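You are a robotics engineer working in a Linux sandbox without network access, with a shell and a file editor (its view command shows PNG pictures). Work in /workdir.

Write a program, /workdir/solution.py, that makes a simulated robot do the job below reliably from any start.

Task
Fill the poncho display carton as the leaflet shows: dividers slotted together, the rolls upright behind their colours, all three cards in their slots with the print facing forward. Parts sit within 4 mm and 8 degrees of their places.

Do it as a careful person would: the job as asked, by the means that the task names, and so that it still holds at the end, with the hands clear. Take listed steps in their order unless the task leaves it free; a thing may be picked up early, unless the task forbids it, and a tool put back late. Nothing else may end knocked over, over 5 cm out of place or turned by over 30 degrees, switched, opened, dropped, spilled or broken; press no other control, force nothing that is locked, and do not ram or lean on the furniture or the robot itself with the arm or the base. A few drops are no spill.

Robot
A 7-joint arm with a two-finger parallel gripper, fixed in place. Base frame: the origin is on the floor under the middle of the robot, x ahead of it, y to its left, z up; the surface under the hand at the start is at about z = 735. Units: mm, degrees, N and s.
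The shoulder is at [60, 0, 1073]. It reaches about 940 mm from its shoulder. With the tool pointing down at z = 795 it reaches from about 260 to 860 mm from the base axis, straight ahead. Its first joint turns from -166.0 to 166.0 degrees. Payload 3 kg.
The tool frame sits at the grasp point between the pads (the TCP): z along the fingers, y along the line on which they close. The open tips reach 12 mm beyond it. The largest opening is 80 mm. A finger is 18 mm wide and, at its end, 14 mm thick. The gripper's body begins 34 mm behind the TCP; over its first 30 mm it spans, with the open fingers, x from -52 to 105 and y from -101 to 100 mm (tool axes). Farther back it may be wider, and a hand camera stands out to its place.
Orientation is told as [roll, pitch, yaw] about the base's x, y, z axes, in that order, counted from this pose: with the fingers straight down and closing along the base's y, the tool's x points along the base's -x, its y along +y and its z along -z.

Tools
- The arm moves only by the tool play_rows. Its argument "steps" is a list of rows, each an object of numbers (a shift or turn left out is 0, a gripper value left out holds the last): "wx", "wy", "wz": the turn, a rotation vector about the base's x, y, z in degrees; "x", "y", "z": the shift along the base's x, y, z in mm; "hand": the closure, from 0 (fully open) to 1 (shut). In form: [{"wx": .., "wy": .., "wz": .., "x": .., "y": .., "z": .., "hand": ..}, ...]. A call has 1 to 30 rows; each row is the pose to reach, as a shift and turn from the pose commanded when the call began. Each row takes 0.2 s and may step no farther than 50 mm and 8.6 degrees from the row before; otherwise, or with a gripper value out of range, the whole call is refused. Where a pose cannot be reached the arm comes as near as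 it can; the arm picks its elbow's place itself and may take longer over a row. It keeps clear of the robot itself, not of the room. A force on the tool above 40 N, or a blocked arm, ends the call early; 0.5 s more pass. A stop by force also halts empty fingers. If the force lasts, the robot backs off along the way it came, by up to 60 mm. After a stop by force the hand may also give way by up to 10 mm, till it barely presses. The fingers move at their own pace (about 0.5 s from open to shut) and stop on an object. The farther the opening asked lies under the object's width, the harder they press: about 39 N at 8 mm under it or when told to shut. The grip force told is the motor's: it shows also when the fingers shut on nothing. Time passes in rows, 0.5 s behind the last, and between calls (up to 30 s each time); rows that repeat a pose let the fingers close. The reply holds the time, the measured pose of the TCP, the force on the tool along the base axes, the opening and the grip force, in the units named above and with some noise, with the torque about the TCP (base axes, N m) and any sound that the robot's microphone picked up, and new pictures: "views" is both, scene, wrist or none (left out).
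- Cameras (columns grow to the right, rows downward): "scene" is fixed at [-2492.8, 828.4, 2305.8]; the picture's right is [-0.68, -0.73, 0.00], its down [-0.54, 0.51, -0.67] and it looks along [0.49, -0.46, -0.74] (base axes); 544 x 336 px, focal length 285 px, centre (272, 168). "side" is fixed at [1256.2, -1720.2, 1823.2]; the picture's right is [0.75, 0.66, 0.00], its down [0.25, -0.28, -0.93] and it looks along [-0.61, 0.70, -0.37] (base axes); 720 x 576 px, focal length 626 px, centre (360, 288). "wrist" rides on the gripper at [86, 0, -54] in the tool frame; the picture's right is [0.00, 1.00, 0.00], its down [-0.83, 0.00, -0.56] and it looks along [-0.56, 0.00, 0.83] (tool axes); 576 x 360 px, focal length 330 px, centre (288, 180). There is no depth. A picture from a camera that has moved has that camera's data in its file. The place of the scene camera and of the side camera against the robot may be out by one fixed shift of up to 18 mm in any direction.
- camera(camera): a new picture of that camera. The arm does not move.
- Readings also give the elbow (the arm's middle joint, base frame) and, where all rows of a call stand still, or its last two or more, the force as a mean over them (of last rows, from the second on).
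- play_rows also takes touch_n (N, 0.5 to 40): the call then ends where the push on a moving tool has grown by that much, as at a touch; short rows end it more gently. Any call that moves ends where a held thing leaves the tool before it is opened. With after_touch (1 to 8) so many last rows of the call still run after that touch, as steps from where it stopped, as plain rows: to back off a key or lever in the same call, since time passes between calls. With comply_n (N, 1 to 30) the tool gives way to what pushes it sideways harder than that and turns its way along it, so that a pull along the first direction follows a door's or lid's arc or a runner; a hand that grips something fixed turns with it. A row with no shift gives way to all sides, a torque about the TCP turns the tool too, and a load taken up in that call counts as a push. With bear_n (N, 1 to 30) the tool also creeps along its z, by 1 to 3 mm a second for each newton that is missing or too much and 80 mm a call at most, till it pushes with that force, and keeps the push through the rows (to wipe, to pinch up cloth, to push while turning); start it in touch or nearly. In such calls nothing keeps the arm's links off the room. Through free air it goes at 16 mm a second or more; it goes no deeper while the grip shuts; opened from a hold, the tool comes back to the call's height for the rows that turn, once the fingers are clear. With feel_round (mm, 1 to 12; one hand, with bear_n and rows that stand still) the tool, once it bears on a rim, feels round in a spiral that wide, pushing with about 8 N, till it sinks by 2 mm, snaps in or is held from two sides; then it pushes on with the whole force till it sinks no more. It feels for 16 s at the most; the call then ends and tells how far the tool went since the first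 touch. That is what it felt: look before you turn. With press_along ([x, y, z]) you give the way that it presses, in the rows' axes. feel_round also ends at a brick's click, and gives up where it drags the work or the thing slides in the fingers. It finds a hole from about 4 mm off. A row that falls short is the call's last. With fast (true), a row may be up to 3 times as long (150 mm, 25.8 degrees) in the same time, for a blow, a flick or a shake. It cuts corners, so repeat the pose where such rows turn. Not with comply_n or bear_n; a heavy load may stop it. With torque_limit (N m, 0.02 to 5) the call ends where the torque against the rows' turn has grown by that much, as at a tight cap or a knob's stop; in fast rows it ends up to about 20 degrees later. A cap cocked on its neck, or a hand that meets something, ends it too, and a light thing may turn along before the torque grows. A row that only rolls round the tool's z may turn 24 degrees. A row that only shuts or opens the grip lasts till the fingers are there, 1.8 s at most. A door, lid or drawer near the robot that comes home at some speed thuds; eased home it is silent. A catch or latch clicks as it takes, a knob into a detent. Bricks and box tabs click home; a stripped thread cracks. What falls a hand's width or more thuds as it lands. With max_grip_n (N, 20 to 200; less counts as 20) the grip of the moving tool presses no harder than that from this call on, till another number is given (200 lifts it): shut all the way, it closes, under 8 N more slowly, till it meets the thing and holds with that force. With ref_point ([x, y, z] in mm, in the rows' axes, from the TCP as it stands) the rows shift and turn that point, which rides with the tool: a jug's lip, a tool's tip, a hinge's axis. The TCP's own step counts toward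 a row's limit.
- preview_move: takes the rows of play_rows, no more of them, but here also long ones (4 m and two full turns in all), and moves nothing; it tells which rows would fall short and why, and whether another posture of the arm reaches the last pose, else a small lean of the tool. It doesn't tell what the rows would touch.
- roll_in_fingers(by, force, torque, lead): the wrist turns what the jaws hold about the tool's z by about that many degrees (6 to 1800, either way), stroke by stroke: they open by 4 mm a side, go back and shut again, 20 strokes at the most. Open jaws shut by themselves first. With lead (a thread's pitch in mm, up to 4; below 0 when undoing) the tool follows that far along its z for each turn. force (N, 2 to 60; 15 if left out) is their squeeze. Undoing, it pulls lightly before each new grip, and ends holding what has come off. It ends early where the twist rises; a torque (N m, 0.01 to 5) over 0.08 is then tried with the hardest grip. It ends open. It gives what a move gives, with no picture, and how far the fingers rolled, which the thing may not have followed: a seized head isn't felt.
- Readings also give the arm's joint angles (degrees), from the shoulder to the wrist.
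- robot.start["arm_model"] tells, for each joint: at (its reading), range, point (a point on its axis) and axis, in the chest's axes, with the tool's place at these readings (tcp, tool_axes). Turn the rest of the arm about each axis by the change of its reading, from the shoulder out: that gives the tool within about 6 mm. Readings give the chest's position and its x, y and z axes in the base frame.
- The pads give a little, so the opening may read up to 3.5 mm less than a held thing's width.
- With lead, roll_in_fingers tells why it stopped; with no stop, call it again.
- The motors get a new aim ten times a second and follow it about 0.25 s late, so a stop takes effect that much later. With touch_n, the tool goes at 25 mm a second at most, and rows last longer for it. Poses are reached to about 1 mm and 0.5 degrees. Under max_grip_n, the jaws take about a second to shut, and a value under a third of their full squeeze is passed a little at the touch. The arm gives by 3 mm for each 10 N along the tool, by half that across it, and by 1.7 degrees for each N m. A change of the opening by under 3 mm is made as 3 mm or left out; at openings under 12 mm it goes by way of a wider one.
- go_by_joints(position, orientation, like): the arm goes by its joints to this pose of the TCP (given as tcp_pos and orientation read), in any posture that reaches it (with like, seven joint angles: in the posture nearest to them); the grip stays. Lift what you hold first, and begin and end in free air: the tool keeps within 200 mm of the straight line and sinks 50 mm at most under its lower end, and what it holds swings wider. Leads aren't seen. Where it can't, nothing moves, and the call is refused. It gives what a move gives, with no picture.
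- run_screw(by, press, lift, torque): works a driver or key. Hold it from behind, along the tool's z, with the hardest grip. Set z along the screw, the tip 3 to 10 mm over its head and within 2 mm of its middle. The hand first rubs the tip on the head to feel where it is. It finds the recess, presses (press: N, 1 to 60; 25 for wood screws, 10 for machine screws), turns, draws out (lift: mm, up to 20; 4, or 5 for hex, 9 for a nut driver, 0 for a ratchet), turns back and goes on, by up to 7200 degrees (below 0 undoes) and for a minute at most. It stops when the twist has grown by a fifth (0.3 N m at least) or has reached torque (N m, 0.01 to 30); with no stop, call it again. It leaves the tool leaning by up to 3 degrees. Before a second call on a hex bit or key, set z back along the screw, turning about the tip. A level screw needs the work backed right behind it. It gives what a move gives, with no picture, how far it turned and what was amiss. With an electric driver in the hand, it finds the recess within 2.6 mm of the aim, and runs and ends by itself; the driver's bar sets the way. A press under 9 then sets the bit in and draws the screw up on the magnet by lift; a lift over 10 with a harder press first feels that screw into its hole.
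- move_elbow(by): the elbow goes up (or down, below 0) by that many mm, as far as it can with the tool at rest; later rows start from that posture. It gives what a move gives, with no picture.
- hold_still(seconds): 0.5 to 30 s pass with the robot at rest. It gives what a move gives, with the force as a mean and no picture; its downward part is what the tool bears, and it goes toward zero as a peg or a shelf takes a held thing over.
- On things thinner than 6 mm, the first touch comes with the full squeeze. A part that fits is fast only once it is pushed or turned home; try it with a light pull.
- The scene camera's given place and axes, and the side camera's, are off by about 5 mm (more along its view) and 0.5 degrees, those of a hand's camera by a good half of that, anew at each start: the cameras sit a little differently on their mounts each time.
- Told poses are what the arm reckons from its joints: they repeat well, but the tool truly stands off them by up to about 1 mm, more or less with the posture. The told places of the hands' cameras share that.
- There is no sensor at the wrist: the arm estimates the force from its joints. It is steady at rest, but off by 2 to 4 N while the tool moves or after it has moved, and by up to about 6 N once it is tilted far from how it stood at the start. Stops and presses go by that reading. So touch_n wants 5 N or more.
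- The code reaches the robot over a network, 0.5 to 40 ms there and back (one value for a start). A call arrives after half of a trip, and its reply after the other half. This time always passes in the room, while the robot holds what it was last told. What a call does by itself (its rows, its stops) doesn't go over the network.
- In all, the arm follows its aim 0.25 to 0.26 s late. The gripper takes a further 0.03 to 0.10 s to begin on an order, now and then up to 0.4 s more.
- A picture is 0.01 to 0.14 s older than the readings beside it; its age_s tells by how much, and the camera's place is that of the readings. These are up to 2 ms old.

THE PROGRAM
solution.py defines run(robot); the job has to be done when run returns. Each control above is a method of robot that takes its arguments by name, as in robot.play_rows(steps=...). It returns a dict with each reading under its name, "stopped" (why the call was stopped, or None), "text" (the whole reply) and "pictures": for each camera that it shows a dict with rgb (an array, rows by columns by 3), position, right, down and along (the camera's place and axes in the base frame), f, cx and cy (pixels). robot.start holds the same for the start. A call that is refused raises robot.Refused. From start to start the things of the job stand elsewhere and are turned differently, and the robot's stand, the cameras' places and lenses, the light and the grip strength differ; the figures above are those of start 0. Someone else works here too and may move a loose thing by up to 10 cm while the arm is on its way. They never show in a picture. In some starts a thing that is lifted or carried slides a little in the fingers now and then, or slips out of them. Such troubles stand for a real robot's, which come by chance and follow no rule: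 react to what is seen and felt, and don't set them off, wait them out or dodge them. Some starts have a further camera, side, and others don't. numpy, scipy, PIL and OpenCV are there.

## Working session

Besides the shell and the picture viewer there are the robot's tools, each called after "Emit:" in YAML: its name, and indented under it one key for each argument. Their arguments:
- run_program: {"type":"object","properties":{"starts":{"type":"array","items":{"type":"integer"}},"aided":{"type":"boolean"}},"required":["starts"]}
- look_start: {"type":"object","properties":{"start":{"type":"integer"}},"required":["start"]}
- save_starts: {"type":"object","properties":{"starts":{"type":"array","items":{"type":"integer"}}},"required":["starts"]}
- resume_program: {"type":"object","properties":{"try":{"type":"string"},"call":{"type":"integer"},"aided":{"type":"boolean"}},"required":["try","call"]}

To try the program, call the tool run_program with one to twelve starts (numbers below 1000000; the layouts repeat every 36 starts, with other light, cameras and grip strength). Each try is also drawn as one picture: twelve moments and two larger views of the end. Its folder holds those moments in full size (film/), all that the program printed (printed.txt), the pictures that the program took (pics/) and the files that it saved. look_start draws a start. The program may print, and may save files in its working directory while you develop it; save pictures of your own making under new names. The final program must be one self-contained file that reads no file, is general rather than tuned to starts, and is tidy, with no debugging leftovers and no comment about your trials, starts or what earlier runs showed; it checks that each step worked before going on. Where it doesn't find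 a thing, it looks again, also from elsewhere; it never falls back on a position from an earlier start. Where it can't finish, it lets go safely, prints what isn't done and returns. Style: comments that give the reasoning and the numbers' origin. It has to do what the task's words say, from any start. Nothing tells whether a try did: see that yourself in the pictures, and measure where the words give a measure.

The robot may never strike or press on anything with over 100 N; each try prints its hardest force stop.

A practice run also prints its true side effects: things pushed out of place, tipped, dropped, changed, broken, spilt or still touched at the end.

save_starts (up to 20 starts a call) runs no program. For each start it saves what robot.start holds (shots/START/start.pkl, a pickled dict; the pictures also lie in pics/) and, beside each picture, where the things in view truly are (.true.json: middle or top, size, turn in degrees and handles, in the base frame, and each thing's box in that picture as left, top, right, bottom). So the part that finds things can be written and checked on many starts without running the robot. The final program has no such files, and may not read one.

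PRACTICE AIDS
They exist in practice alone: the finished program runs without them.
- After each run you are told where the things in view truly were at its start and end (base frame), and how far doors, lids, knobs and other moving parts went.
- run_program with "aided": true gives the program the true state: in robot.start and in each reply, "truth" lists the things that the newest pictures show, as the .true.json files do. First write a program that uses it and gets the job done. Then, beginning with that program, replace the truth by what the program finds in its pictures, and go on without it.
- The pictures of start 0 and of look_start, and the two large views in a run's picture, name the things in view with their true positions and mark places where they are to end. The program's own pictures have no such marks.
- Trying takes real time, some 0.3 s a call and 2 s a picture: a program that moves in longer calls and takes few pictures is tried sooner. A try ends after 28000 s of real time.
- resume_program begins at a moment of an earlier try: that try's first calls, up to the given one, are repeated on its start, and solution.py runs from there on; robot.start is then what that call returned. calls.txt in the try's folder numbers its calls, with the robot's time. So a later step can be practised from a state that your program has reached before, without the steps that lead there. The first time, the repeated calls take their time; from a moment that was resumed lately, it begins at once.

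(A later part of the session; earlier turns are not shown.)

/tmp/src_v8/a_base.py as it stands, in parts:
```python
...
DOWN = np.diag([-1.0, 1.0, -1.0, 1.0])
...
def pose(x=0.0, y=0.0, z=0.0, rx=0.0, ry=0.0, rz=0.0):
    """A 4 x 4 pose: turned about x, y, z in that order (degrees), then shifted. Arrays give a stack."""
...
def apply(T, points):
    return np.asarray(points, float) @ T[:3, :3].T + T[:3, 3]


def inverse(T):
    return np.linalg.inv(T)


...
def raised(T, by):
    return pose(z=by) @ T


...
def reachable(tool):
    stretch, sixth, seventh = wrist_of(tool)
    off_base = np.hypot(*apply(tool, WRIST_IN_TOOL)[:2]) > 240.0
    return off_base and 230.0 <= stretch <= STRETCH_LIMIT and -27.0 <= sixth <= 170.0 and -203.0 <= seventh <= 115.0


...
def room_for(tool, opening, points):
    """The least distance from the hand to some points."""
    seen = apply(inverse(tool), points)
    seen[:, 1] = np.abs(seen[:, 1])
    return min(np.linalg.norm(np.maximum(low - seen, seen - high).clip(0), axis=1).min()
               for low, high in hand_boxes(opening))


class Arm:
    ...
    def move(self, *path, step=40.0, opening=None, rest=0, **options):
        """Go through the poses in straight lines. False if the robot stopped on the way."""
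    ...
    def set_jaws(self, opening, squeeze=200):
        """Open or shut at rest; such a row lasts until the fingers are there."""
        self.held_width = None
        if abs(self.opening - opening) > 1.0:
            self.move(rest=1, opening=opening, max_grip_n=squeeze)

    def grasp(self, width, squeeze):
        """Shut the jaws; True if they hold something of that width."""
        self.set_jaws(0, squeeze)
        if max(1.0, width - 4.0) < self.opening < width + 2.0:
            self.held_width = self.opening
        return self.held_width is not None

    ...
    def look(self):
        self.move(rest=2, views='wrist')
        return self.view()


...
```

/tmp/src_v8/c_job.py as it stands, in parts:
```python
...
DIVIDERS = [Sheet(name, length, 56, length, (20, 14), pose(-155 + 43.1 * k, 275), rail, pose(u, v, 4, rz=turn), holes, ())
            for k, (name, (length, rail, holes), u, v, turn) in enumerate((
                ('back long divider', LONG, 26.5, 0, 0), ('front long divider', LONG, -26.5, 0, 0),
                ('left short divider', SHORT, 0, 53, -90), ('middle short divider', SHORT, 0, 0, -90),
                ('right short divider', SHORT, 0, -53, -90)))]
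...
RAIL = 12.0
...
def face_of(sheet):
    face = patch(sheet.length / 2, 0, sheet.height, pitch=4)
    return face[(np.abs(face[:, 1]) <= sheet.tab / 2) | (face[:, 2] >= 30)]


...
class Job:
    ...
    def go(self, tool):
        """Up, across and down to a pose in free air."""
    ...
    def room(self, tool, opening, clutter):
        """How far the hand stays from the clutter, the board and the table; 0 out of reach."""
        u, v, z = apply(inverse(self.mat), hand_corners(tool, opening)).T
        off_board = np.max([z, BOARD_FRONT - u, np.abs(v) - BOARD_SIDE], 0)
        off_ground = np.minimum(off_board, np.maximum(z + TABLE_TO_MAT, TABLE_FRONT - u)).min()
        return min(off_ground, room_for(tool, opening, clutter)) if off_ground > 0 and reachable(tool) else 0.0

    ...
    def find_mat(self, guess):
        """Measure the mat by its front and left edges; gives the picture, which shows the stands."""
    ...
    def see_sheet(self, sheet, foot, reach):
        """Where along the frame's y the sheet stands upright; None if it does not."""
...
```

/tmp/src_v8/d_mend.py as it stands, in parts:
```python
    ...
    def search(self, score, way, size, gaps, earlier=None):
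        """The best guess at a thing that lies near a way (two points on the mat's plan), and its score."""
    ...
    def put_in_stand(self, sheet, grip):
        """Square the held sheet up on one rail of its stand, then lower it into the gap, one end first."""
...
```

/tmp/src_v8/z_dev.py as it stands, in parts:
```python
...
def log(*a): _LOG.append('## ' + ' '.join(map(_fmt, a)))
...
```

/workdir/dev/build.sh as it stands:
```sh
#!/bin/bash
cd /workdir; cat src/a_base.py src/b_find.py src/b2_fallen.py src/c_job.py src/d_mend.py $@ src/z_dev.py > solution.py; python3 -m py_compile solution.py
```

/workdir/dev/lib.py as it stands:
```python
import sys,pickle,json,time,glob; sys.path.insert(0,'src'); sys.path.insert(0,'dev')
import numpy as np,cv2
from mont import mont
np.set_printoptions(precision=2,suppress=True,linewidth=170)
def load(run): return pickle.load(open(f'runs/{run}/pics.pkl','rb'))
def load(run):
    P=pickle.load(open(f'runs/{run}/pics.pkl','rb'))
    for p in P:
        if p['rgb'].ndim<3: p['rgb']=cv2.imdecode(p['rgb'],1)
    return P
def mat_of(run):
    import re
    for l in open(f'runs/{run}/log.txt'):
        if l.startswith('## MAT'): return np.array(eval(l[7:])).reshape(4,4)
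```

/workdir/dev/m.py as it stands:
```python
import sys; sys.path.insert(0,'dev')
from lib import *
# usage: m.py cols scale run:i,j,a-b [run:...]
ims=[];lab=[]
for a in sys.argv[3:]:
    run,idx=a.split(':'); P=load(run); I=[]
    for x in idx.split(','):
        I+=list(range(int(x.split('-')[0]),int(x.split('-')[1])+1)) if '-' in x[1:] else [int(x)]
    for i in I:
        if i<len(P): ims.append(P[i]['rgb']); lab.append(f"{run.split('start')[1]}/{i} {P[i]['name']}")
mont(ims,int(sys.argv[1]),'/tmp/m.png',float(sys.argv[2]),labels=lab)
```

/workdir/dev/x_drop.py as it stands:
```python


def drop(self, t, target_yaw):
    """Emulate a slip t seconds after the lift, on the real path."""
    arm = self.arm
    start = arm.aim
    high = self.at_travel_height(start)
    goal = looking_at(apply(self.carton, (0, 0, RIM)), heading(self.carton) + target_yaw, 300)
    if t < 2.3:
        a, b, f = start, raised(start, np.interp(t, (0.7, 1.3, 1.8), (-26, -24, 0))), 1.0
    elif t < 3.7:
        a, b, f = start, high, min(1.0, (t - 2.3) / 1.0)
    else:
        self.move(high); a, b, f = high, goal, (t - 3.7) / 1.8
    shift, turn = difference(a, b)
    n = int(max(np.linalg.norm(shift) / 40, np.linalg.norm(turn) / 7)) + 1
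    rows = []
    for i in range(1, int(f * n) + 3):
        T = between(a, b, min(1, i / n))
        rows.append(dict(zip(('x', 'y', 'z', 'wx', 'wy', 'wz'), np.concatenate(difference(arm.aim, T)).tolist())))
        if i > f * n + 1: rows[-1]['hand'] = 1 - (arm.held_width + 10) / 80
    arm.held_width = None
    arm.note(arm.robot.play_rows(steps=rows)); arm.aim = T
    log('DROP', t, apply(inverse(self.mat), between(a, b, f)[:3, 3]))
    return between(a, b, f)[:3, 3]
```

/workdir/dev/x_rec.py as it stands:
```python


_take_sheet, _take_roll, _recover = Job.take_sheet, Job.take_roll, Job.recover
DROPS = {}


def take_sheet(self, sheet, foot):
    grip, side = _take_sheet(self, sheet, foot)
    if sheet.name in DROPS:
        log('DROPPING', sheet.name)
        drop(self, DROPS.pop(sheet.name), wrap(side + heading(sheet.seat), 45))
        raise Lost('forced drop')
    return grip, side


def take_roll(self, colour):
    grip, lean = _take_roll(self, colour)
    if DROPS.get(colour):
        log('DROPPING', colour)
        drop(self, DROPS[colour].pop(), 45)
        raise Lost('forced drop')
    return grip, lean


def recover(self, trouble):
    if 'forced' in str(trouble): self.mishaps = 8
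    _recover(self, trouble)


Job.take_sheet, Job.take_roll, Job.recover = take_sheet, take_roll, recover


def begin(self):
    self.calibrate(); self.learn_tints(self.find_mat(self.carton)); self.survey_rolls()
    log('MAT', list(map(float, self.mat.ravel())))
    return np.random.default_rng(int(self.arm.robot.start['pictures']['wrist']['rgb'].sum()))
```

```bash
cd /workdir; cat > dev/tr.py <<'E'
import sys,glob,pickle,re; sys.path.insert(0,'dev')
from lib import *
exec(open('src/a_base.py').read())
run=sys.argv[1]; P=pickle.load(open(f'runs/{run}/pics.pkl','rb')); M=mat_of(run)
if M is None: M=P[-1]['bench']
kind=sys.argv[2]
for i in map(int,sys.argv[3:]):
    print(i,P[i]['name'],'tcp',apply(inverse(M),P[i]['tool'][:3,3]).round(0),*[f"{o['name'][:7]}{apply(inverse(M),o['centre']).round(0).astype(int).tolist()}y{(o['yaw']+45+90)%180-90:.0f}t{o['tilt']}" for o in P[i]['truth'] if re.search(kind,o['name'])])
E
python3 dev/tr.py 023_start131 divider 33 62 71 72 73 74 75; grep -n "^## rack" runs/023_start131/log.txt; ls runs/023_start131 runs/023_start131/film; sed -n '/## RESCUE/,$p' runs/023_start131/log.txt | sed -n '52,70p' | cut -c1-170
```

```text
33 views_round tcp [ 73. 137. 280.] long di[27, -2, 31]y0t0 long di[-27, -2, 31]y0t0 short d[-60, 217, 12]y2t90 short d[-25, 275, 27]y0t3 short d[16, 275, 27]y0t0
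62 views_round tcp [-18. 134. 280.] long di[27, -30, 31]y10t0 long di[-26, -39, 31]y10t0 short d[-131, 142, 7]y41t89 short d[-25, 275, 27]y0t4 short d[16, 275, 27]y0t0
71 views_round tcp [ 58. 275. 280.] long di[27, -31, 31]y10t0 long di[-26, -40, 31]y10t0 short d[-65, 272, 76]y-90t90 short d[-25, 275, 27]y0t4 short d[16, 275, 27]y0t0
72 pick_up tcp [-61. 218. 125.] long di[27, -31, 31]y10t0 long di[-26, -40, 31]y10t0 short d[-65, 272, 76]y-90t90 short d[-25, 275, 27]y0t4 short d[16, 275, 27]y0t0
73 pick_up tcp [-62. 256. 114.] long di[27, -31, 31]y10t0 long di[-26, -40, 31]y10t0 short d[-65, 272, 76]y-90t90 short d[-25, 275, 27]y0t4 short d[16, 275, 27]y0t0
74 pick_up tcp [-62. 256. 114.] long di[27, -31, 31]y10t0 long di[-26, -40, 31]y10t0 short d[-65, 272, 76]y-90t90 short d[-25, 275, 27]y0t4 short d[16, 275, 27]y0t0
75 restand tcp [-62. 257. 153.] long di[27, -31, 31]y10t0 long di[-26, -40, 31]y10t0 short d[-65, 273, 115]y-90t90 short d[-25, 275, 27]y0t4 short d[16, 275, 27]y0t0
25:## rack [0.52 0.51 0.  ] 19
125:## rack [-1.   -0.01  0.  ] 19
runs/023_start131:
calls.txt
film
film.png
log.txt
pics
pics.pkl
printed.txt
solution.py

runs/023_start131/film:
00_0s.png
01_21s.png
02_54s.png
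03_78s.png
04_104s.png
05_135s.png
06_180s.png
07_245s.png
08_359s.png
09_465s.png
10_653s.png
11_767s.png
248 t=698.3 fit_sheets/restand/pick_up {'touch_n': 10} p=[-62.26 219.82 124.55] F=[-1.2, -0.6, 0.2] w=16.5 g=0.0 q3=61.3
249 t=699.2 fit_sheets/restand/pick_up/look  p=[-62.33 219.74 124.55] F=[-1.2, -0.3, 0.1] w=16.5 g=0.0 q3=61.3 PIC 72
250 t=701.9 fit_sheets/restand/pick_up {'touch_n': 8} p=[-63.25 258.06 114.05] F=[-1.7, -1.9, 0.1] w=16.5 g=0.0 q3=60.7
## ENTRY [-0.37 -0.25 -0.01]
251 t=702.8 fit_sheets/restand/pick_up/look  p=[-63.33 257.99 114.15] F=[-1.6, -1.7, -0.1] w=16.5 g=0.0 q3=60.7 PIC 73
252 t=703.7 fit_sheets/restand/pick_up  p=[-63.33 257.99 114.15] F=[-1.6, -1.9, 0.0] w=12.6 g=0.1 q3=60.7
253 t=704.6 fit_sheets/restand/pick_up/look  p=[-63.33 257.99 114.15] F=[-1.7, -1.8, 0.1] w=12.6 g=0.2 q3=60.7 PIC 74
254 t=705.6 fit_sheets/restand/pick_up/grasp/set_jaws {'max_grip_n': 40} p=[-63.47 257.99 114.15] F=[-1.6, -1.9, 0.4] w=3.1 g=45.5 q3=60.6
255 t=707.4 fit_sheets/restand  p=[-62.76 258.42 153.45] F=[-0.7, -1.3, 0.0] w=3.1 g=44.8 q3=63.7
256 t=708.3 fit_sheets/restand/look  p=[-62.76 258.42 153.45] F=[-0.6, -1.3, 0.1] w=3.1 g=44.6 q3=63.7 PIC 75
257 t=709.6 fit_sheets/restand/put_in_stand/go  p=[-62.69 257.93 294.85] F=[-1.4, -1.4, 0.2] w=3.1 g=44.6 q3=76.4
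258 t=714.7 fit_sheets/restand/put_in_stand/go/swing  p=[-75.31 238.34 295.25] F=[-0.1, -0.6, -0.8] w=3.1 g=45.0 q3=8.3
259 t=723.3 fit_sheets/restand/put_in_stand/go {'touch_n': 15} p=[-75.17 238.62  91.05] F=[-1.0, -1.8, -0.3] w=3.1 g=45.3 q3=9.9
260 t=727.0 fit_sheets/restand/put_in_stand {'touch_n': 12} p=[-74.89 239.05  54.55] F=[0.4, -2.9, 2.3] w=3.1 g=44.7 q3=10.7 STOP: stopped in row 16 touch
## levelled -1.45
261 t=728.3 fit_sheets/restand/put_in_stand  p=[-70.65 240.91  67.55] F=[0.6, -0.8, -0.3] w=3.1 g=45.1 q3=6.0
262 t=729.8 fit_sheets/restand/put_in_stand {'touch_n': 7} p=[-70.8  242.32  60.65] F=[0.5, -0.3, 0.3] w=3.1 g=45.2 q3=6.7 STOP: stopped in row 5: touch
## STAND 0.00 18.10
263 t=730.7 fit_sheets/restand/put_in_stand  p=[-72.   241.82  67.65] F=[-0.1, -0.8, -1.0] w=3.1 g=45.1 q3=6.1
```

```bash
cd /workdir; cat > dev/x_st.py <<'E'


def do(self):
    arm = self.arm
    rng = begin(self)
    for trial in range(16):
        sheet = DIVIDERS[(0, 2, 1, 3)[trial % 4]]
        method = ('feel', 'slide')[trial // 4 % 2]
        self.find_mat(self.mat)
        foot = self.see_sheet(sheet, self.mat @ sheet.stand, 25)
        if foot is None: log('GONE', sheet.name); continue
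        clutter = self.clutter(sheet)
        for _ in range(200):
            shift = rng.choice((0, 0.5, 1, 1)) * (sheet.length / 2 - 8) * rng.choice((-1, 1)); tilt = -np.sign(shift) * rng.choice((0, 30, 60))
            grip = pose(0, shift, 44, rx=tilt) @ pose(rz=rng.choice((90, -90))) @ DOWN
            if self.room(foot @ grip, 18, clutter) > 3 and reachable(raised(foot @ grip, 60)) and room_for(grip, 20, face_of(sheet)) > 5: break
        tool = foot @ grip
        arm.set_jaws(18); self.go(raised(tool, 50)); self.move(tool, step=10); arm.grasp(3, 40); self.move(raised(tool, 30), step=8)
        err, yaw = rng.uniform(-2.5, 1.5), rng.uniform(-0.8, 0.8)
        top = self.mat @ sheet.stand @ pose(err, z=RAIL, rz=yaw)
        down = [0.0, 0.0, -1.0]
        seated = top @ pose(z=-RAIL) @ grip
        t0 = arm.reply['time_s']
        if method == 'feel':
            self.move(top @ pose(z=4) @ grip); arm.move(top @ pose(z=-RAIL) @ grip, step=3, touch_n=7)
            h0 = (arm.tool - seated)[2, 3]
            arm.note(arm.robot.play_rows(steps=[{}] * 3, bear_n=9, feel_round=5, press_along=down)); arm.aim = arm.tool
            note = arm.reply['text'][:230].replace('\n', ' ')
        else:
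            self.move(top @ pose(-5, z=4) @ grip); arm.move(top @ pose(-5, z=-RAIL) @ grip, step=3, touch_n=10)
            h0 = (arm.tool - seated)[2, 3]; note = []
            for k in range(16):
                d = top[:3, 0] * 0.7
                arm.note(arm.robot.play_rows(steps=[dict(x=d[0], y=d[1])] * 2, bear_n=8, press_along=down)); arm.aim = arm.tool
                p = (inverse(top) @ arm.tool @ inverse(grip))[:3, 3]; note.append(f'{p[0]:.1f}:{p[2] + RAIL:.0f}')
                if (arm.tool - seated)[2, 3] < h0 - 6: break
        h = (arm.tool - seated)[2, 3]
        log('TRIAL', method, sheet.length, round(shift), tilt, f'e={err:.1f},{yaw:.1f}', f'h {h0:.0f}->{h:.0f}', f"t={arm.reply['time_s'] - t0:.0f}", (inverse(seated) @ arm.tool)[:3, 3], note)
        arm.look()
        if h > 5:
            self.move(raised(arm.aim, 20))
            try: self.put_in_stand(sheet, grip)
            except Trouble: log('GAVE UP'); return
        else:
            arm.set_jaws(14); self.move(arm.aim @ pose(z=-40), step=12)
Job.do = do
E
dev/build.sh dev/x_drop.py dev/x_rec.py dev/x_st.py
```

```text
(no output)
```

Emit:
run_program:
  starts: [131,128]
  aided: true

```text
start 131: the program ran to its end; ended at 719 s after 442 calls; force stops 0; side effects: none; picture: runs/025_start131/film.png
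truly, at the start (base frame, mm): long divider middle [-11.0, 590.0, 774.0], turned -45.0 degrees; long divider middle [20.0, 621.0, 774.0], turned -45.0 degrees; short divider middle [50.0, 651.0, 774.0], turned -45.0 degrees; short divider middle [81.0, 682.0, 774.0], turned -45.0 degrees; short divider middle [111.0, 712.0, 774.0], turned -45.0 degrees; yellow poncho roll middle [450.0, 148.0, 796.0], turned 34.0 degrees; yellow poncho roll middle [501.0, 328.0, 796.0], turned -51.0 degrees; yellow poncho roll middle [327.0, 270.0, 796.0], turned -70.0 degrees; red poncho roll middle [501.0, 212.0, 796.0], turned -35.0 degrees; red poncho roll middle [559.0, 386.0, 796.0], turned -50.0 degrees; red poncho roll middle [385.0, 328.0, 796.0], turned -69.0 degrees; blue poncho roll middle [559.0, 270.0, 796.0], turned -34.0 degrees; blue poncho roll middle [385.0, 212.0, 796.0], turned -53.0 degrees; blue poncho roll middle [443.0, 386.0, 796.0], turned -68.0 degrees; green poncho roll middle [617.0, 328.0, 796.0], turned -33.0 degrees; green poncho roll middle [443.0, 270.0, 796.0], turned -52.0 degrees
truly, at the end (base frame, mm): long divider middle [-9.0, 592.0, 774.0], turned -45.0 degrees; long divider middle [20.0, 624.0, 774.0], turned -45.0 degrees; short divider middle [59.0, 646.0, 774.0], turned -45.0 degrees; short divider middle [80.0, 683.0, 774.0], turned -45.0 degrees; short divider middle [112.0, 713.0, 774.0], turned -45.0 degrees; yellow poncho roll middle [450.0, 149.0, 796.0], turned 34.0 degrees; yellow poncho roll middle [501.0, 329.0, 796.0], turned -51.0 degrees; yellow poncho roll middle [327.0, 271.0, 796.0], turned -70.0 degrees; red poncho roll middle [501.0, 213.0, 796.0], turned -35.0 degrees; red poncho roll middle [559.0, 386.0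, 796.0], turned -50.0 degrees; red poncho roll middle [385.0, 329.0, 796.0], turned -69.0 degrees; blue poncho roll middle [559.0, 270.0, 796.0], turned -34.0 degrees; blue poncho roll middle [385.0, 213.0, 796.0], turned -53.0 degrees; blue poncho roll middle [443.0, 387.0, 796.0], turned -68.0 degrees; green poncho roll middle [617.0, 328.0, 796.0], turned -33.0 degrees; green poncho roll middle [443.0, 271.0, 796.0], turned -52.0 degrees

start 128: the program ran to its end; ended at 478 s after 268 calls; force stops 0; side effects: none; picture: runs/025_start128/film.png
truly, at the start (base frame, mm): long divider middle [60.0, 590.0, 774.0], turned -45.0 degrees; long divider middle [91.0, 621.0, 774.0], turned -45.0 degrees; short divider middle [121.0, 651.0, 774.0], turned -45.0 degrees; short divider middle [151.0, 682.0, 774.0], turned -45.0 degrees; short divider middle [182.0, 712.0, 774.0], turned -45.0 degrees; yellow poncho roll middle [511.0, 141.0, 796.0], turned 24.0 degrees; yellow poncho roll middle [571.0, 328.0, 796.0], turned -51.0 degrees; yellow poncho roll middle [397.0, 270.0, 796.0], turned -70.0 degrees; red poncho roll middle [571.0, 212.0, 796.0], turned -35.0 degrees; red poncho roll middle [629.0, 386.0, 796.0], turned -50.0 degrees; red poncho roll middle [455.0, 328.0, 796.0], turned -69.0 degrees; blue poncho roll middle [641.0, 273.0, 796.0], turned 58.0 degrees; blue poncho roll middle [455.0, 212.0, 796.0], turned -53.0 degrees; blue poncho roll middle [513.0, 386.0, 796.0], turned -68.0 degrees; green poncho roll middle [687.0, 328.0, 796.0], turned -33.0 degrees; green poncho roll middle [513.0, 270.0, 796.0], turned -52.0 degrees
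truly, at the end (base frame, mm): long divider middle [60.0, 592.0, 774.0], turned -45.0 degrees; long divider middle [95.0, 619.0, 759.0], turned -42.0 degrees; short divider middle [120.0, 654.0, 774.0], turned -45.0 degrees; short divider middle [152.0, 683.0, 774.0], turned -45.0 degrees; short divider middle [183.0, 713.0, 774.0], turned -45.0 degrees; yellow poncho roll middle [511.0, 141.0, 796.0], turned 24.0 degrees; yellow poncho roll middle [572.0, 328.0, 796.0], turned -51.0 degrees; yellow poncho roll middle [398.0, 271.0, 796.0], turned -70.0 degrees; red poncho roll middle [571.0, 212.0, 796.0], turned -35.0 degrees; red poncho roll middle [630.0, 386.0, 796.0], turned -50.0 degrees; red poncho roll middle [456.0, 329.0, 796.0], turned -69.0 degrees; blue poncho roll middle [641.0, 273.0, 796.0], turned 58.0 degrees; blue poncho roll middle [455.0, 213.0, 796.0], turned -53.0 degrees; blue poncho roll middle [514.0, 386.0, 796.0], turned -68.0 degrees; green poncho roll middle [688.0, 328.0, 796.0], turned -33.0 degrees; green poncho roll middle [514.0, 271.0, 796.0], turned -52.0 degrees
line 750, in move
    raise Trouble(f'the arm was {self.arm.stopped}')
<run_path>.Trouble: the arm was short of its aim
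```

```bash
cd /workdir; for s in 131 128; do echo == $s; grep "^## \(TRIAL\|GONE\|GAVE\|STAND\)" runs/025_start$s/log.txt | cut -c4-330; done
```

```text
== 131
TRIAL feel 221 0 -0.00 e=-2.3,-0.1 h 12->-0 t=6 [ 2.28 -1.54  0.05] time_s: 72.7 tcp_pos: [-9.2, 589.4, 790.7] orientation: [0.0, 0.0, 134.9] contact_force: [-0.3, -1.4, 1.1] mean force: [0.29, -1.1, 5.69] torque: [0.22, 0.04, -0.01] gripper_width: 3.1 grip_force: 39.3 joint angles: [92.9, 33.7, 3
TRIAL feel 154 0 -0.00 e=1.4,-0.8 h 12->-1 t=16 [-2.69 -0.32  0.55] time_s: 115.4 tcp_pos: [50.1, 655.4, 790.2] orientation: [2.4, 0.2, 134.9] contact_force: [1.9, -2.8, -0.6] mean force: [0.53, -1.37, 6.52] torque: [0.32, 0.15, -0.02] gripper_width: 3.1 grip_force: 44.7 joint angles: [85.4, 42.3,
TRIAL feel 221 0 -0.00 e=1.4,0.2 h 10->-2 t=7 [-2.43  2.56  1.65] time_s: 148.8 tcp_pos: [18.3, 623.7, 789.1] orientation: [-0.2, -0.3, 135.0] contact_force: [1.4, 0.4, 0.0] mean force: [0.92, -1.22, 6.28] torque: [0.2, -0.04, -0.09] gripper_width: 3.1 grip_force: 45.2 joint angles: [90.9, 37.6,
TRIAL feel 154 -34 0.00 e=-1.5,0.6 h 12->0 t=6 [-1.31 -0.98 -0.25] time_s: 181.2 tcp_pos: [105.0, 659.4, 791.0] orientation: [0.3, 0.1, 134.8] contact_force: [0.7, -2.5, -0.7] mean force: [0.69, -3.18, 4.92] torque: [0.32, -0.04, -0.14] gripper_width: 3.1 grip_force: 36.8 joint angles: [85.8, 42.
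TRIAL slide 221 102 -30.00 e=0.8,0.2 h 10->3 t=14 [ 0.38 -0.91 -2.84] ['-5.2:11', '-5.0:10', '-4.3:10', '-4.3:10', '-3.5:9', '-3.5:9', '-2.7:9', '-2.2:9', '-2.2:9', '-1.8:9', '-0.4:9', '-0.1:9', '0.4:3']
TRIAL slide 154 -34 0.00 e=1.2,-0.1 h 12->-0 t=8 [-0.45  0.94  0.25] ['-4.5:12', '-3.8:12', '-2.8:12', '-2.3:12', '-2.0:6', '-1.2:-0']
TRIAL slide 221 -102 0.00 e=-0.2,0.2 h 12->0 t=11 [-0.02 -0.69 -0.05] ['-4.3:12', '-4.0:12', '-3.6:12', '-2.6:12', '-2.3:12', '-1.7:12', '-0.9:12', '-0.2:12', '0.2:6', '0.2:1']
TRIAL slide 154 0 -0.00 e=-1.3,-0.6 h 12->5 t=12 [-0.56 -1.38 -5.45] ['-4.1:12', '-4.0:12', '-3.2:12', '-2.2:12', '-1.3:12', '-1.0:12', '-0.2:12', '0.6:12', '1.0:12', '1.0:12', '1.2:5']
STAND 0.00 15.00
STAND -0.80 13.80
STAND 0.80 12.30
STAND -1.60 14.10
STAND 1.60 11.80
STAND -2.40 11.50
STAND 2.40 11.80
STAND 0.00 3.50
TRIAL feel 221 0 -0.00 e=-2.0,-0.8 h 12->-0 t=8 [ 1.66 -2.26  0.25] time_s: 401.8 tcp_pos: [-8.3, 591.5, 790.5] orientation: [1.0, -0.1, 135.0] contact_force: [1.8, -1.2, -1.6] mean force: [0.76, -3.13, 6.1] torque: [0.23, -0.01, 0.0] gripper_width: 3.1 grip_force: 44.8 joint angles: [91.7, 34.1, 
TRIAL feel 154 0 -0.00 e=-0.4,0.7 h 12->-2 t=20 [-6.25 -0.62  2.15] time_s: 448.1 tcp_pos: [46.9, 657.5, 788.6] orientation: [-1.3, 0.1, 134.8] contact_force: [4.7, -8.7, 11.5] mean force: [0.88, -2.1, 7.11] torque: [-0.23, -0.22, -0.15] gripper_width: 3.1 grip_force: 44.3 joint angles: [86.8, 41.
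TRIAL feel 221 -102 0.00 e=0.0,-0.1 h -0->-1 t=20 [-1.71 -0.58  1.45] time_s: 494.6 tcp_pos: [92.5, 552.2, 789.3] orientation: [0.2, 0.3, 137.4] contact_force: [2.3, -10.7, 10.2] mean force: [1.54, -2.58, 7.24] torque: [0.05, -0.15, -0.45] gripper_width: 3.2 grip_force: 38.4 joint angles: [83.6, 29.
TRIAL feel 154 -34 0.00 e=-0.3,0.3 h 13->0 t=7 [-1.22  1.51 -0.25] time_s: 528.6 tcp_pos: [104.8, 659.6, 791.0] orientation: [-0.6, 0.0, 134.8] contact_force: [2.0, -2.3, -0.3] mean force: [1.63, -2.42, 5.56] torque: [0.31, 0.07, 0.12] gripper_width: 3.1 grip_force: 45.5 joint angles: [86.3, 42.1
TRIAL slide 221 102 -0.00 e=-0.2,-0.1 h 11->4 t=14 [-1.09 -0.94 -3.65] ['-5.1:11', '-5.1:11', '-4.7:11', '-4.2:10', '-3.6:10', '-3.3:10', '-2.9:10', '-2.4:9', '-1.5:9', '-0.7:9', '-0.2:9', '0.4:3']
TRIAL slide 154 0 -0.00 e=0.0,-0.1 h 12->6 t=8 [ 0.15  0.68 -5.55] ['-3.9:12', '-3.4:12', '-2.9:12', '-2.0:12', '-1.0:12', '-0.5:12', '-0.6:6']
STAND 0.00 15.80
STAND -0.80 14.20
STAND 0.80 13.70
STAND -1.60 12.10
STAND 1.60 11.70
STAND -2.40 11.90
STAND 2.40 11.80
STAND 0.00 3.90
TRIAL slide 221 -102 0.00 e=-0.8,-0.7 h 12->0 t=13 [-0.49 -2.41 -0.15] ['-4.7:12', '-4.4:12', '-3.5:12', '-2.8:12', '-1.5:13', '-0.9:13', '-0.9:12', '0.1:12', '0.5:12', '1.5:12', '1.4:7', '1.3:0']
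TRIAL slide 154 -69 0.00 e=0.1,-0.5 h 12->-0 t=11 [-0.6  -0.62  0.05] ['-4.2:12', '-3.0:12', '-2.9:12', '-2.0:12', '-1.8:12', '-1.2:12', '-0.4:12', '0.0:11', '-0.1:6', '-0.1:0']
== 128
TRIAL feel 221 -51 0.00 e=0.0,0.3 h 11->-1 t=9 [0.46 3.42 1.18] time_s: 82.1 tcp_pos: [97.3, 552.3, 788.5] orientation: [-0.6, 0.0, 135.0] contact_force: [-0.8, 0.6, -0.2] mean force: [0.38, -0.06, 7.01] torque: [-0.12, -0.12, 0.09] gripper_width: 3.0 grip_force: 27.7 joint angles: [83.1, 29.4
TRIAL feel 154 -34 0.00 e=-1.8,0.3 h 12->-0 t=7 [-1.57  1.37  0.48] time_s: 115.4 tcp_pos: [144.9, 626.5, 789.2] orientation: [-0.5, 0.0, 135.1] contact_force: [0.7, 1.4, -0.1] mean force: [0.94, -0.4, 7.37] torque: [-0.06, 0.18, 0.05] gripper_width: 3.0 grip_force: 26.7 joint angles: [79.3, 38.5,
TRIAL feel 221 -102 0.00 e=0.0,0.0 h 12->2 t=10 [ 7.08 -0.7  -1.72] time_s: 152.2 tcp_pos: [171.5, 545.0, 791.4] orientation: [-0.1, -8.8, 135.5] contact_force: [1.5, -0.5, -0.2] mean force: [1.31, -1.13, 6.9] torque: [-0.02, 0.16, 0.05] gripper_width: 3.0 grip_force: 27.0 joint angles: [64.6, 29.
TRIAL feel 154 0 -0.00 e=-0.2,0.5 h 12->-0 t=10 [-0.72  2.69  0.38] time_s: 189.0 tcp_pos: [152.0, 681.1, 789.3] orientation: [-0.9, 0.0, 135.1] contact_force: [-0.4, 0.0, 0.0] mean force: [1.41, -0.17, 7.15] torque: [-0.06, -0.02, 0.06] gripper_width: 3.0 grip_force: 26.8 joint angles: [80.4, 46.
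TRIAL slide 221 0 -0.00 e=0.1,0.8 h 12->4 t=11 [-0.22  0.87 -4.02] ['-3.8:12', '-3.6:12', '-2.8:12', '-2.5:12', '-1.9:11', '-1.7:11', '-1.5:11', '-2.0:7', '-1.3:4']
TRIAL slide 154 69 -30.00 e=-0.8,0.7 h 11->5 t=12 [ 2.67 -0.72 -4.48] ['-4.2:12', '-3.4:11', '-3.4:11', '-2.9:11', '-2.2:12', '-1.3:11', '-0.9:11', '-0.1:11', '-0.2:9', '-0.1:6']
STAND 0.00 11.70
STAND -0.80 0.30
TRIAL slide 221 0 -0.00 e=-2.1,0.2 h 0->-10 t=4 [ 0.2   3.49 10.08] ['-4.5:-5', '-3.6:-10']
TRIAL slide 154 0 -0.00 e=-1.6,0.3 h 11->-1 t=10 [-0.31 -0.32  1.18] ['-4.3:11', '-3.9:11', '-3.2:11', '-2.4:11', '-1.5:10', '-0.8:10', '-0.4:6', '0.0:-1']
TRIAL feel 221 -102 0.00 e=-0.9,0.5 h 11->0 t=11 [ 2.09  2.   -0.02] time_s: 390.7 tcp_pos: [136.1, 516.6, 789.7] orientation: [-0.6, -1.4, 135.9] contact_force: [1.4, -1.2, 1.2] mean force: [1.65, -1.25, 6.97] torque: [-0.01, 0.22, 0.02] gripper_width: 3.0 grip_force: 26.4 joint angles: [77.4, 25.
TRIAL feel 154 0 -0.00 e=1.3,-0.7 h 12->-1 t=16 [-3.15  2.32  0.78] time_s: 433.4 tcp_pos: [121.7, 654.4, 788.9] orientation: [1.4, 0.4, 134.9] contact_force: [-1.2, -1.8, -0.1] mean force: [0.3, -1.93, 7.81] torque: [0.01, 0.07, 0.04] gripper_width: 3.0 grip_force: 27.1 joint angles: [80.8, 42.5,
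TRIAL feel 221 102 -30.00 e=1.1,-0.3 h 0->-28 t=15 [-19.7    3.94  21.05] time_s: 475.2 tcp_pos: [15.7, 698.5, 761.6] orientation: [2.2, 29.6, 133.9] contact_force: [0.7, 0.6, 1.4] mean force: [0.79, -0.32, 7.08] torque: [-0.05, -0.03, -0.07] gripper_width: 0.0 grip_force: 19.8 joint angles: [97.6, 74.2
```

```bash
cd /workdir; python3 dev/rec.py 023_start134 | cut -c1-900; grep -n "^## PUSH\|push.*PIC" runs/023_start134/log.txt | sed -n '5,16p' | cut -c1-200
```

```text
023_start134 631 
  DROP bl@36 =bl-0 
  DROP fl@76 F30(-12,35,41|0,-.9,-.3|0,-.3,.9)0.64 F35(-12,35,41|0,-.9,-.3|0,-.3,.9)0.72 R@111(w30 o80 g-112,21 z-.5,-.5,-.7) SCOOP MISSED F43(-16,18,37|0,.9,.3|0,.3,-.9)0.75 R@141(w30 o80 g-98,21 z.4,-.6,-.7) SCOOP MISSED F51(-16,-10,36|0,1,.3|0,.3,-1)0.74 P@171(-55,0) <178 ['restand', 'push'] stopped in row 7: the force on the tool passed its> short(33,-1,6) F57(-31,-9,37|0,1,.3|0,.3,-1)0.73 P@192(-55,0) F63(-79,-12,63|-.1,-1,0|0,0,-1)0.68 R@213(w30 o50 g-55,5 z.7,-.5,-.5) SCOOP MISSED F71(-56,-10,62|-.1,-1,0|0,0,-1)0.64 P@244(-54,14) F77(-55,-10,63|-.2,-1,0|0,0,-1)0.62 P@265(-54,14) F83(-55,-10,62|.2,1,0|0,0,-1)0.62 P@286(-54,14) F89(-56,-10,62|.2,1,0|0,0,-1)0.61 P@307(-54,14) F95(-55,-10,63|-.1,-1,0|0,0,-1)0.62 P@328(-54,14) F101(-55,-10,62|.1,1,0|0,0,-1)0.61 P@349(-54,14) F107(-55,-10,63|-.2,-1,0|0,0,-1)0.60 P@370(-54,14) F113(-55,-10,63|.1,1,0|0,0,-1)0.61 P@391(-54,14) F119(-55,-10
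244:## PUSH 40.51 -7.00 [  9.77 -49.8   37.9 ] [ 0.  0. -1.] [ 0. -1.  0.] [-55.14   0.     0.  ] [-73.23  -4.47] [0.21 0.94 0.28]
250:## PUSHING True -1.65
253:## PUSHED [ 0.37  0.06 -0.85]
254:200 t=514.2 fit_sheets/restand/push/look  p=[-43.91 -48.86  30.05] F=[2.2, 0.7, -1.5] w=0.0 g=21.2 q3=10.7 PIC 58
310:## PUSH 38.93 0.00 [-20.9  -67.61  75.76] [ 0.  0. -1.] [-0.26 -0.97  0.  ] [-53.77  14.41   0.  ] [-92.89   6.1 ] [0.35 0.94 0.  ]
316:## PUSHING False -3.21
319:## PUSHED [-0.18  0.49  0.09]
320:252 t=672.7 fit_sheets/restand/push/look  p=[-73.83 -52.17  75.75] F=[1.8, -0.2, -1.5] w=0.0 g=27.8 q3=2.3 PIC 72
338:## PUSH 38.97 -1.00 [-20.66 -67.74  76.71] [ 0.  0. -1.] [-0.26 -0.97  0.  ] [-53.73  14.4    0.  ] [-92.23   6.02] [0.35 0.94 0.  ]
344:## PUSHING False -3.16
347:## PUSHED [-0.45  0.34  0.24]
348:273 t=750.4 fit_sheets/restand/push/look  p=[-73.83 -52.17  75.95] F=[2.0, 0.6, -2.7] w=0.0 g=21.1 q3=3.2 PIC 78
```

```bash
cd /workdir; python3 dev/tr.py 023_start134 'long' 35 43 51 57 63 71 77; python3 dev/m.py 3 0.8 023_start134:36,37,38,61,71,72
```

```text
35 views_round tcp [117.  35. 280.] long di[26, -1, 31]y0t0 long di[-11, 35, 41]y-2t91
43 views_round tcp [116.  35. 280.] long di[26, -1, 31]y0t0 long di[-15, 18, 38]y0t90
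51 views_round tcp [111.  18. 280.] long di[28, -14, 31]y1t0 long di[-15, -11, 35]y2t90
57 views_round tcp [ 85. -14. 280.] long di[26, -13, 31]y1t0 long di[-31, -8, 36]y-1t91
63 views_round tcp [ 55.  -5. 280.] long di[-2, -18, 31]y-4t0 long di[-80, -8, 35]y-4t90
71 views_round tcp [ 49. -12. 280.] long di[20, -22, 31]y-9t0 long di[-56, -7, 35]y-9t90
77 views_round tcp [ 35.   6. 280.] long di[20, -22, 31]y-9t0 long di[-56, -7, 35]y-9t90
```

View /tmp/m.png

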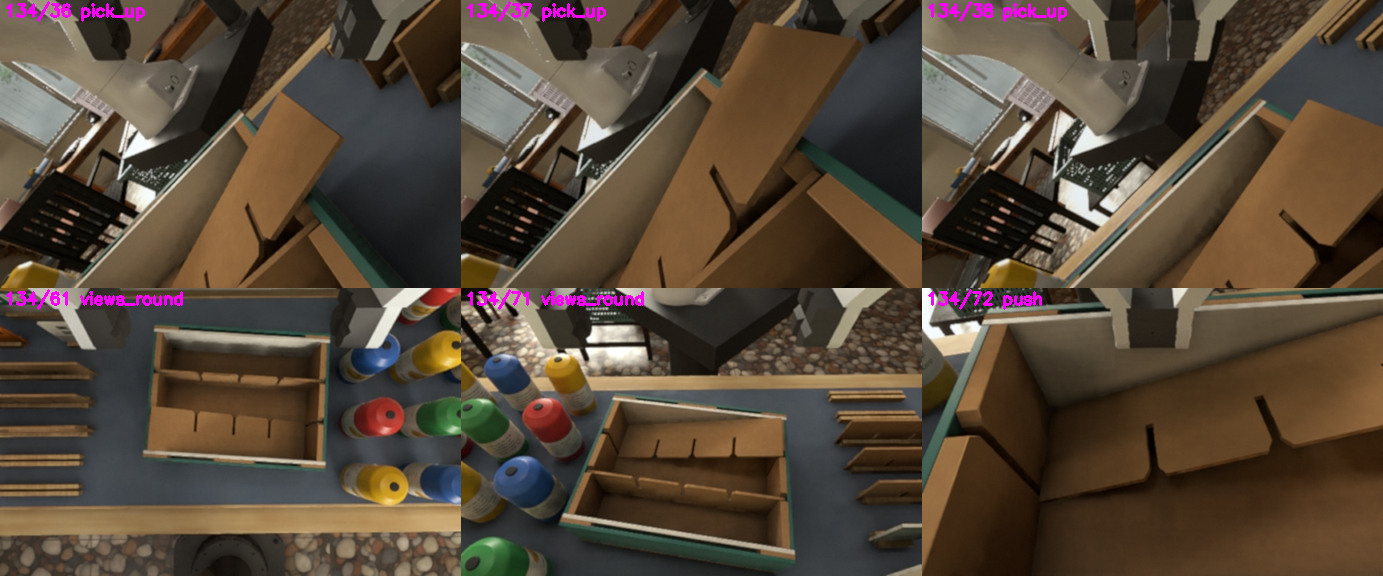

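```bash
cd /workdir; ls -t dev | head -40; grep -ln "pinch\|resume" dev/*.py; sed -n 1,3p runs/023_start134/calls.txt; sed -n 108,114p runs/023_start134/calls.txt | cut -c1-150
```

```text
x_st.py
tr.py
cal.py
x_ref.py
resc.py
x_reach.py
feas.py
rec.py
x_a.py
x_rec.py
fall3.py
edge.py
plan.py
build.sh
fallr.py
hue.py
x_exp4.py
x_drop.py
x_exp3.py
x_exp2.py
fall2.py
fall.py
lib.py
sum.py
sheets.py
moved.py
hdr.py
layouts.py
inhand.py
m.py
calx.py
kin.py
ortho.py
cal0.py
base.py
mont.py
1 0.9 s play_rows
2 3.9 s go_by_joints
3 4.8 s play_rows
108 225.5 s go_by_joints
109 226.4 s play_rows
110 229.0 s go_by_joints
111 229.9 s play_rows
112 262.0 s go_by_joints
113 266.5 s play_rows
114 268.3 s play_rows
```

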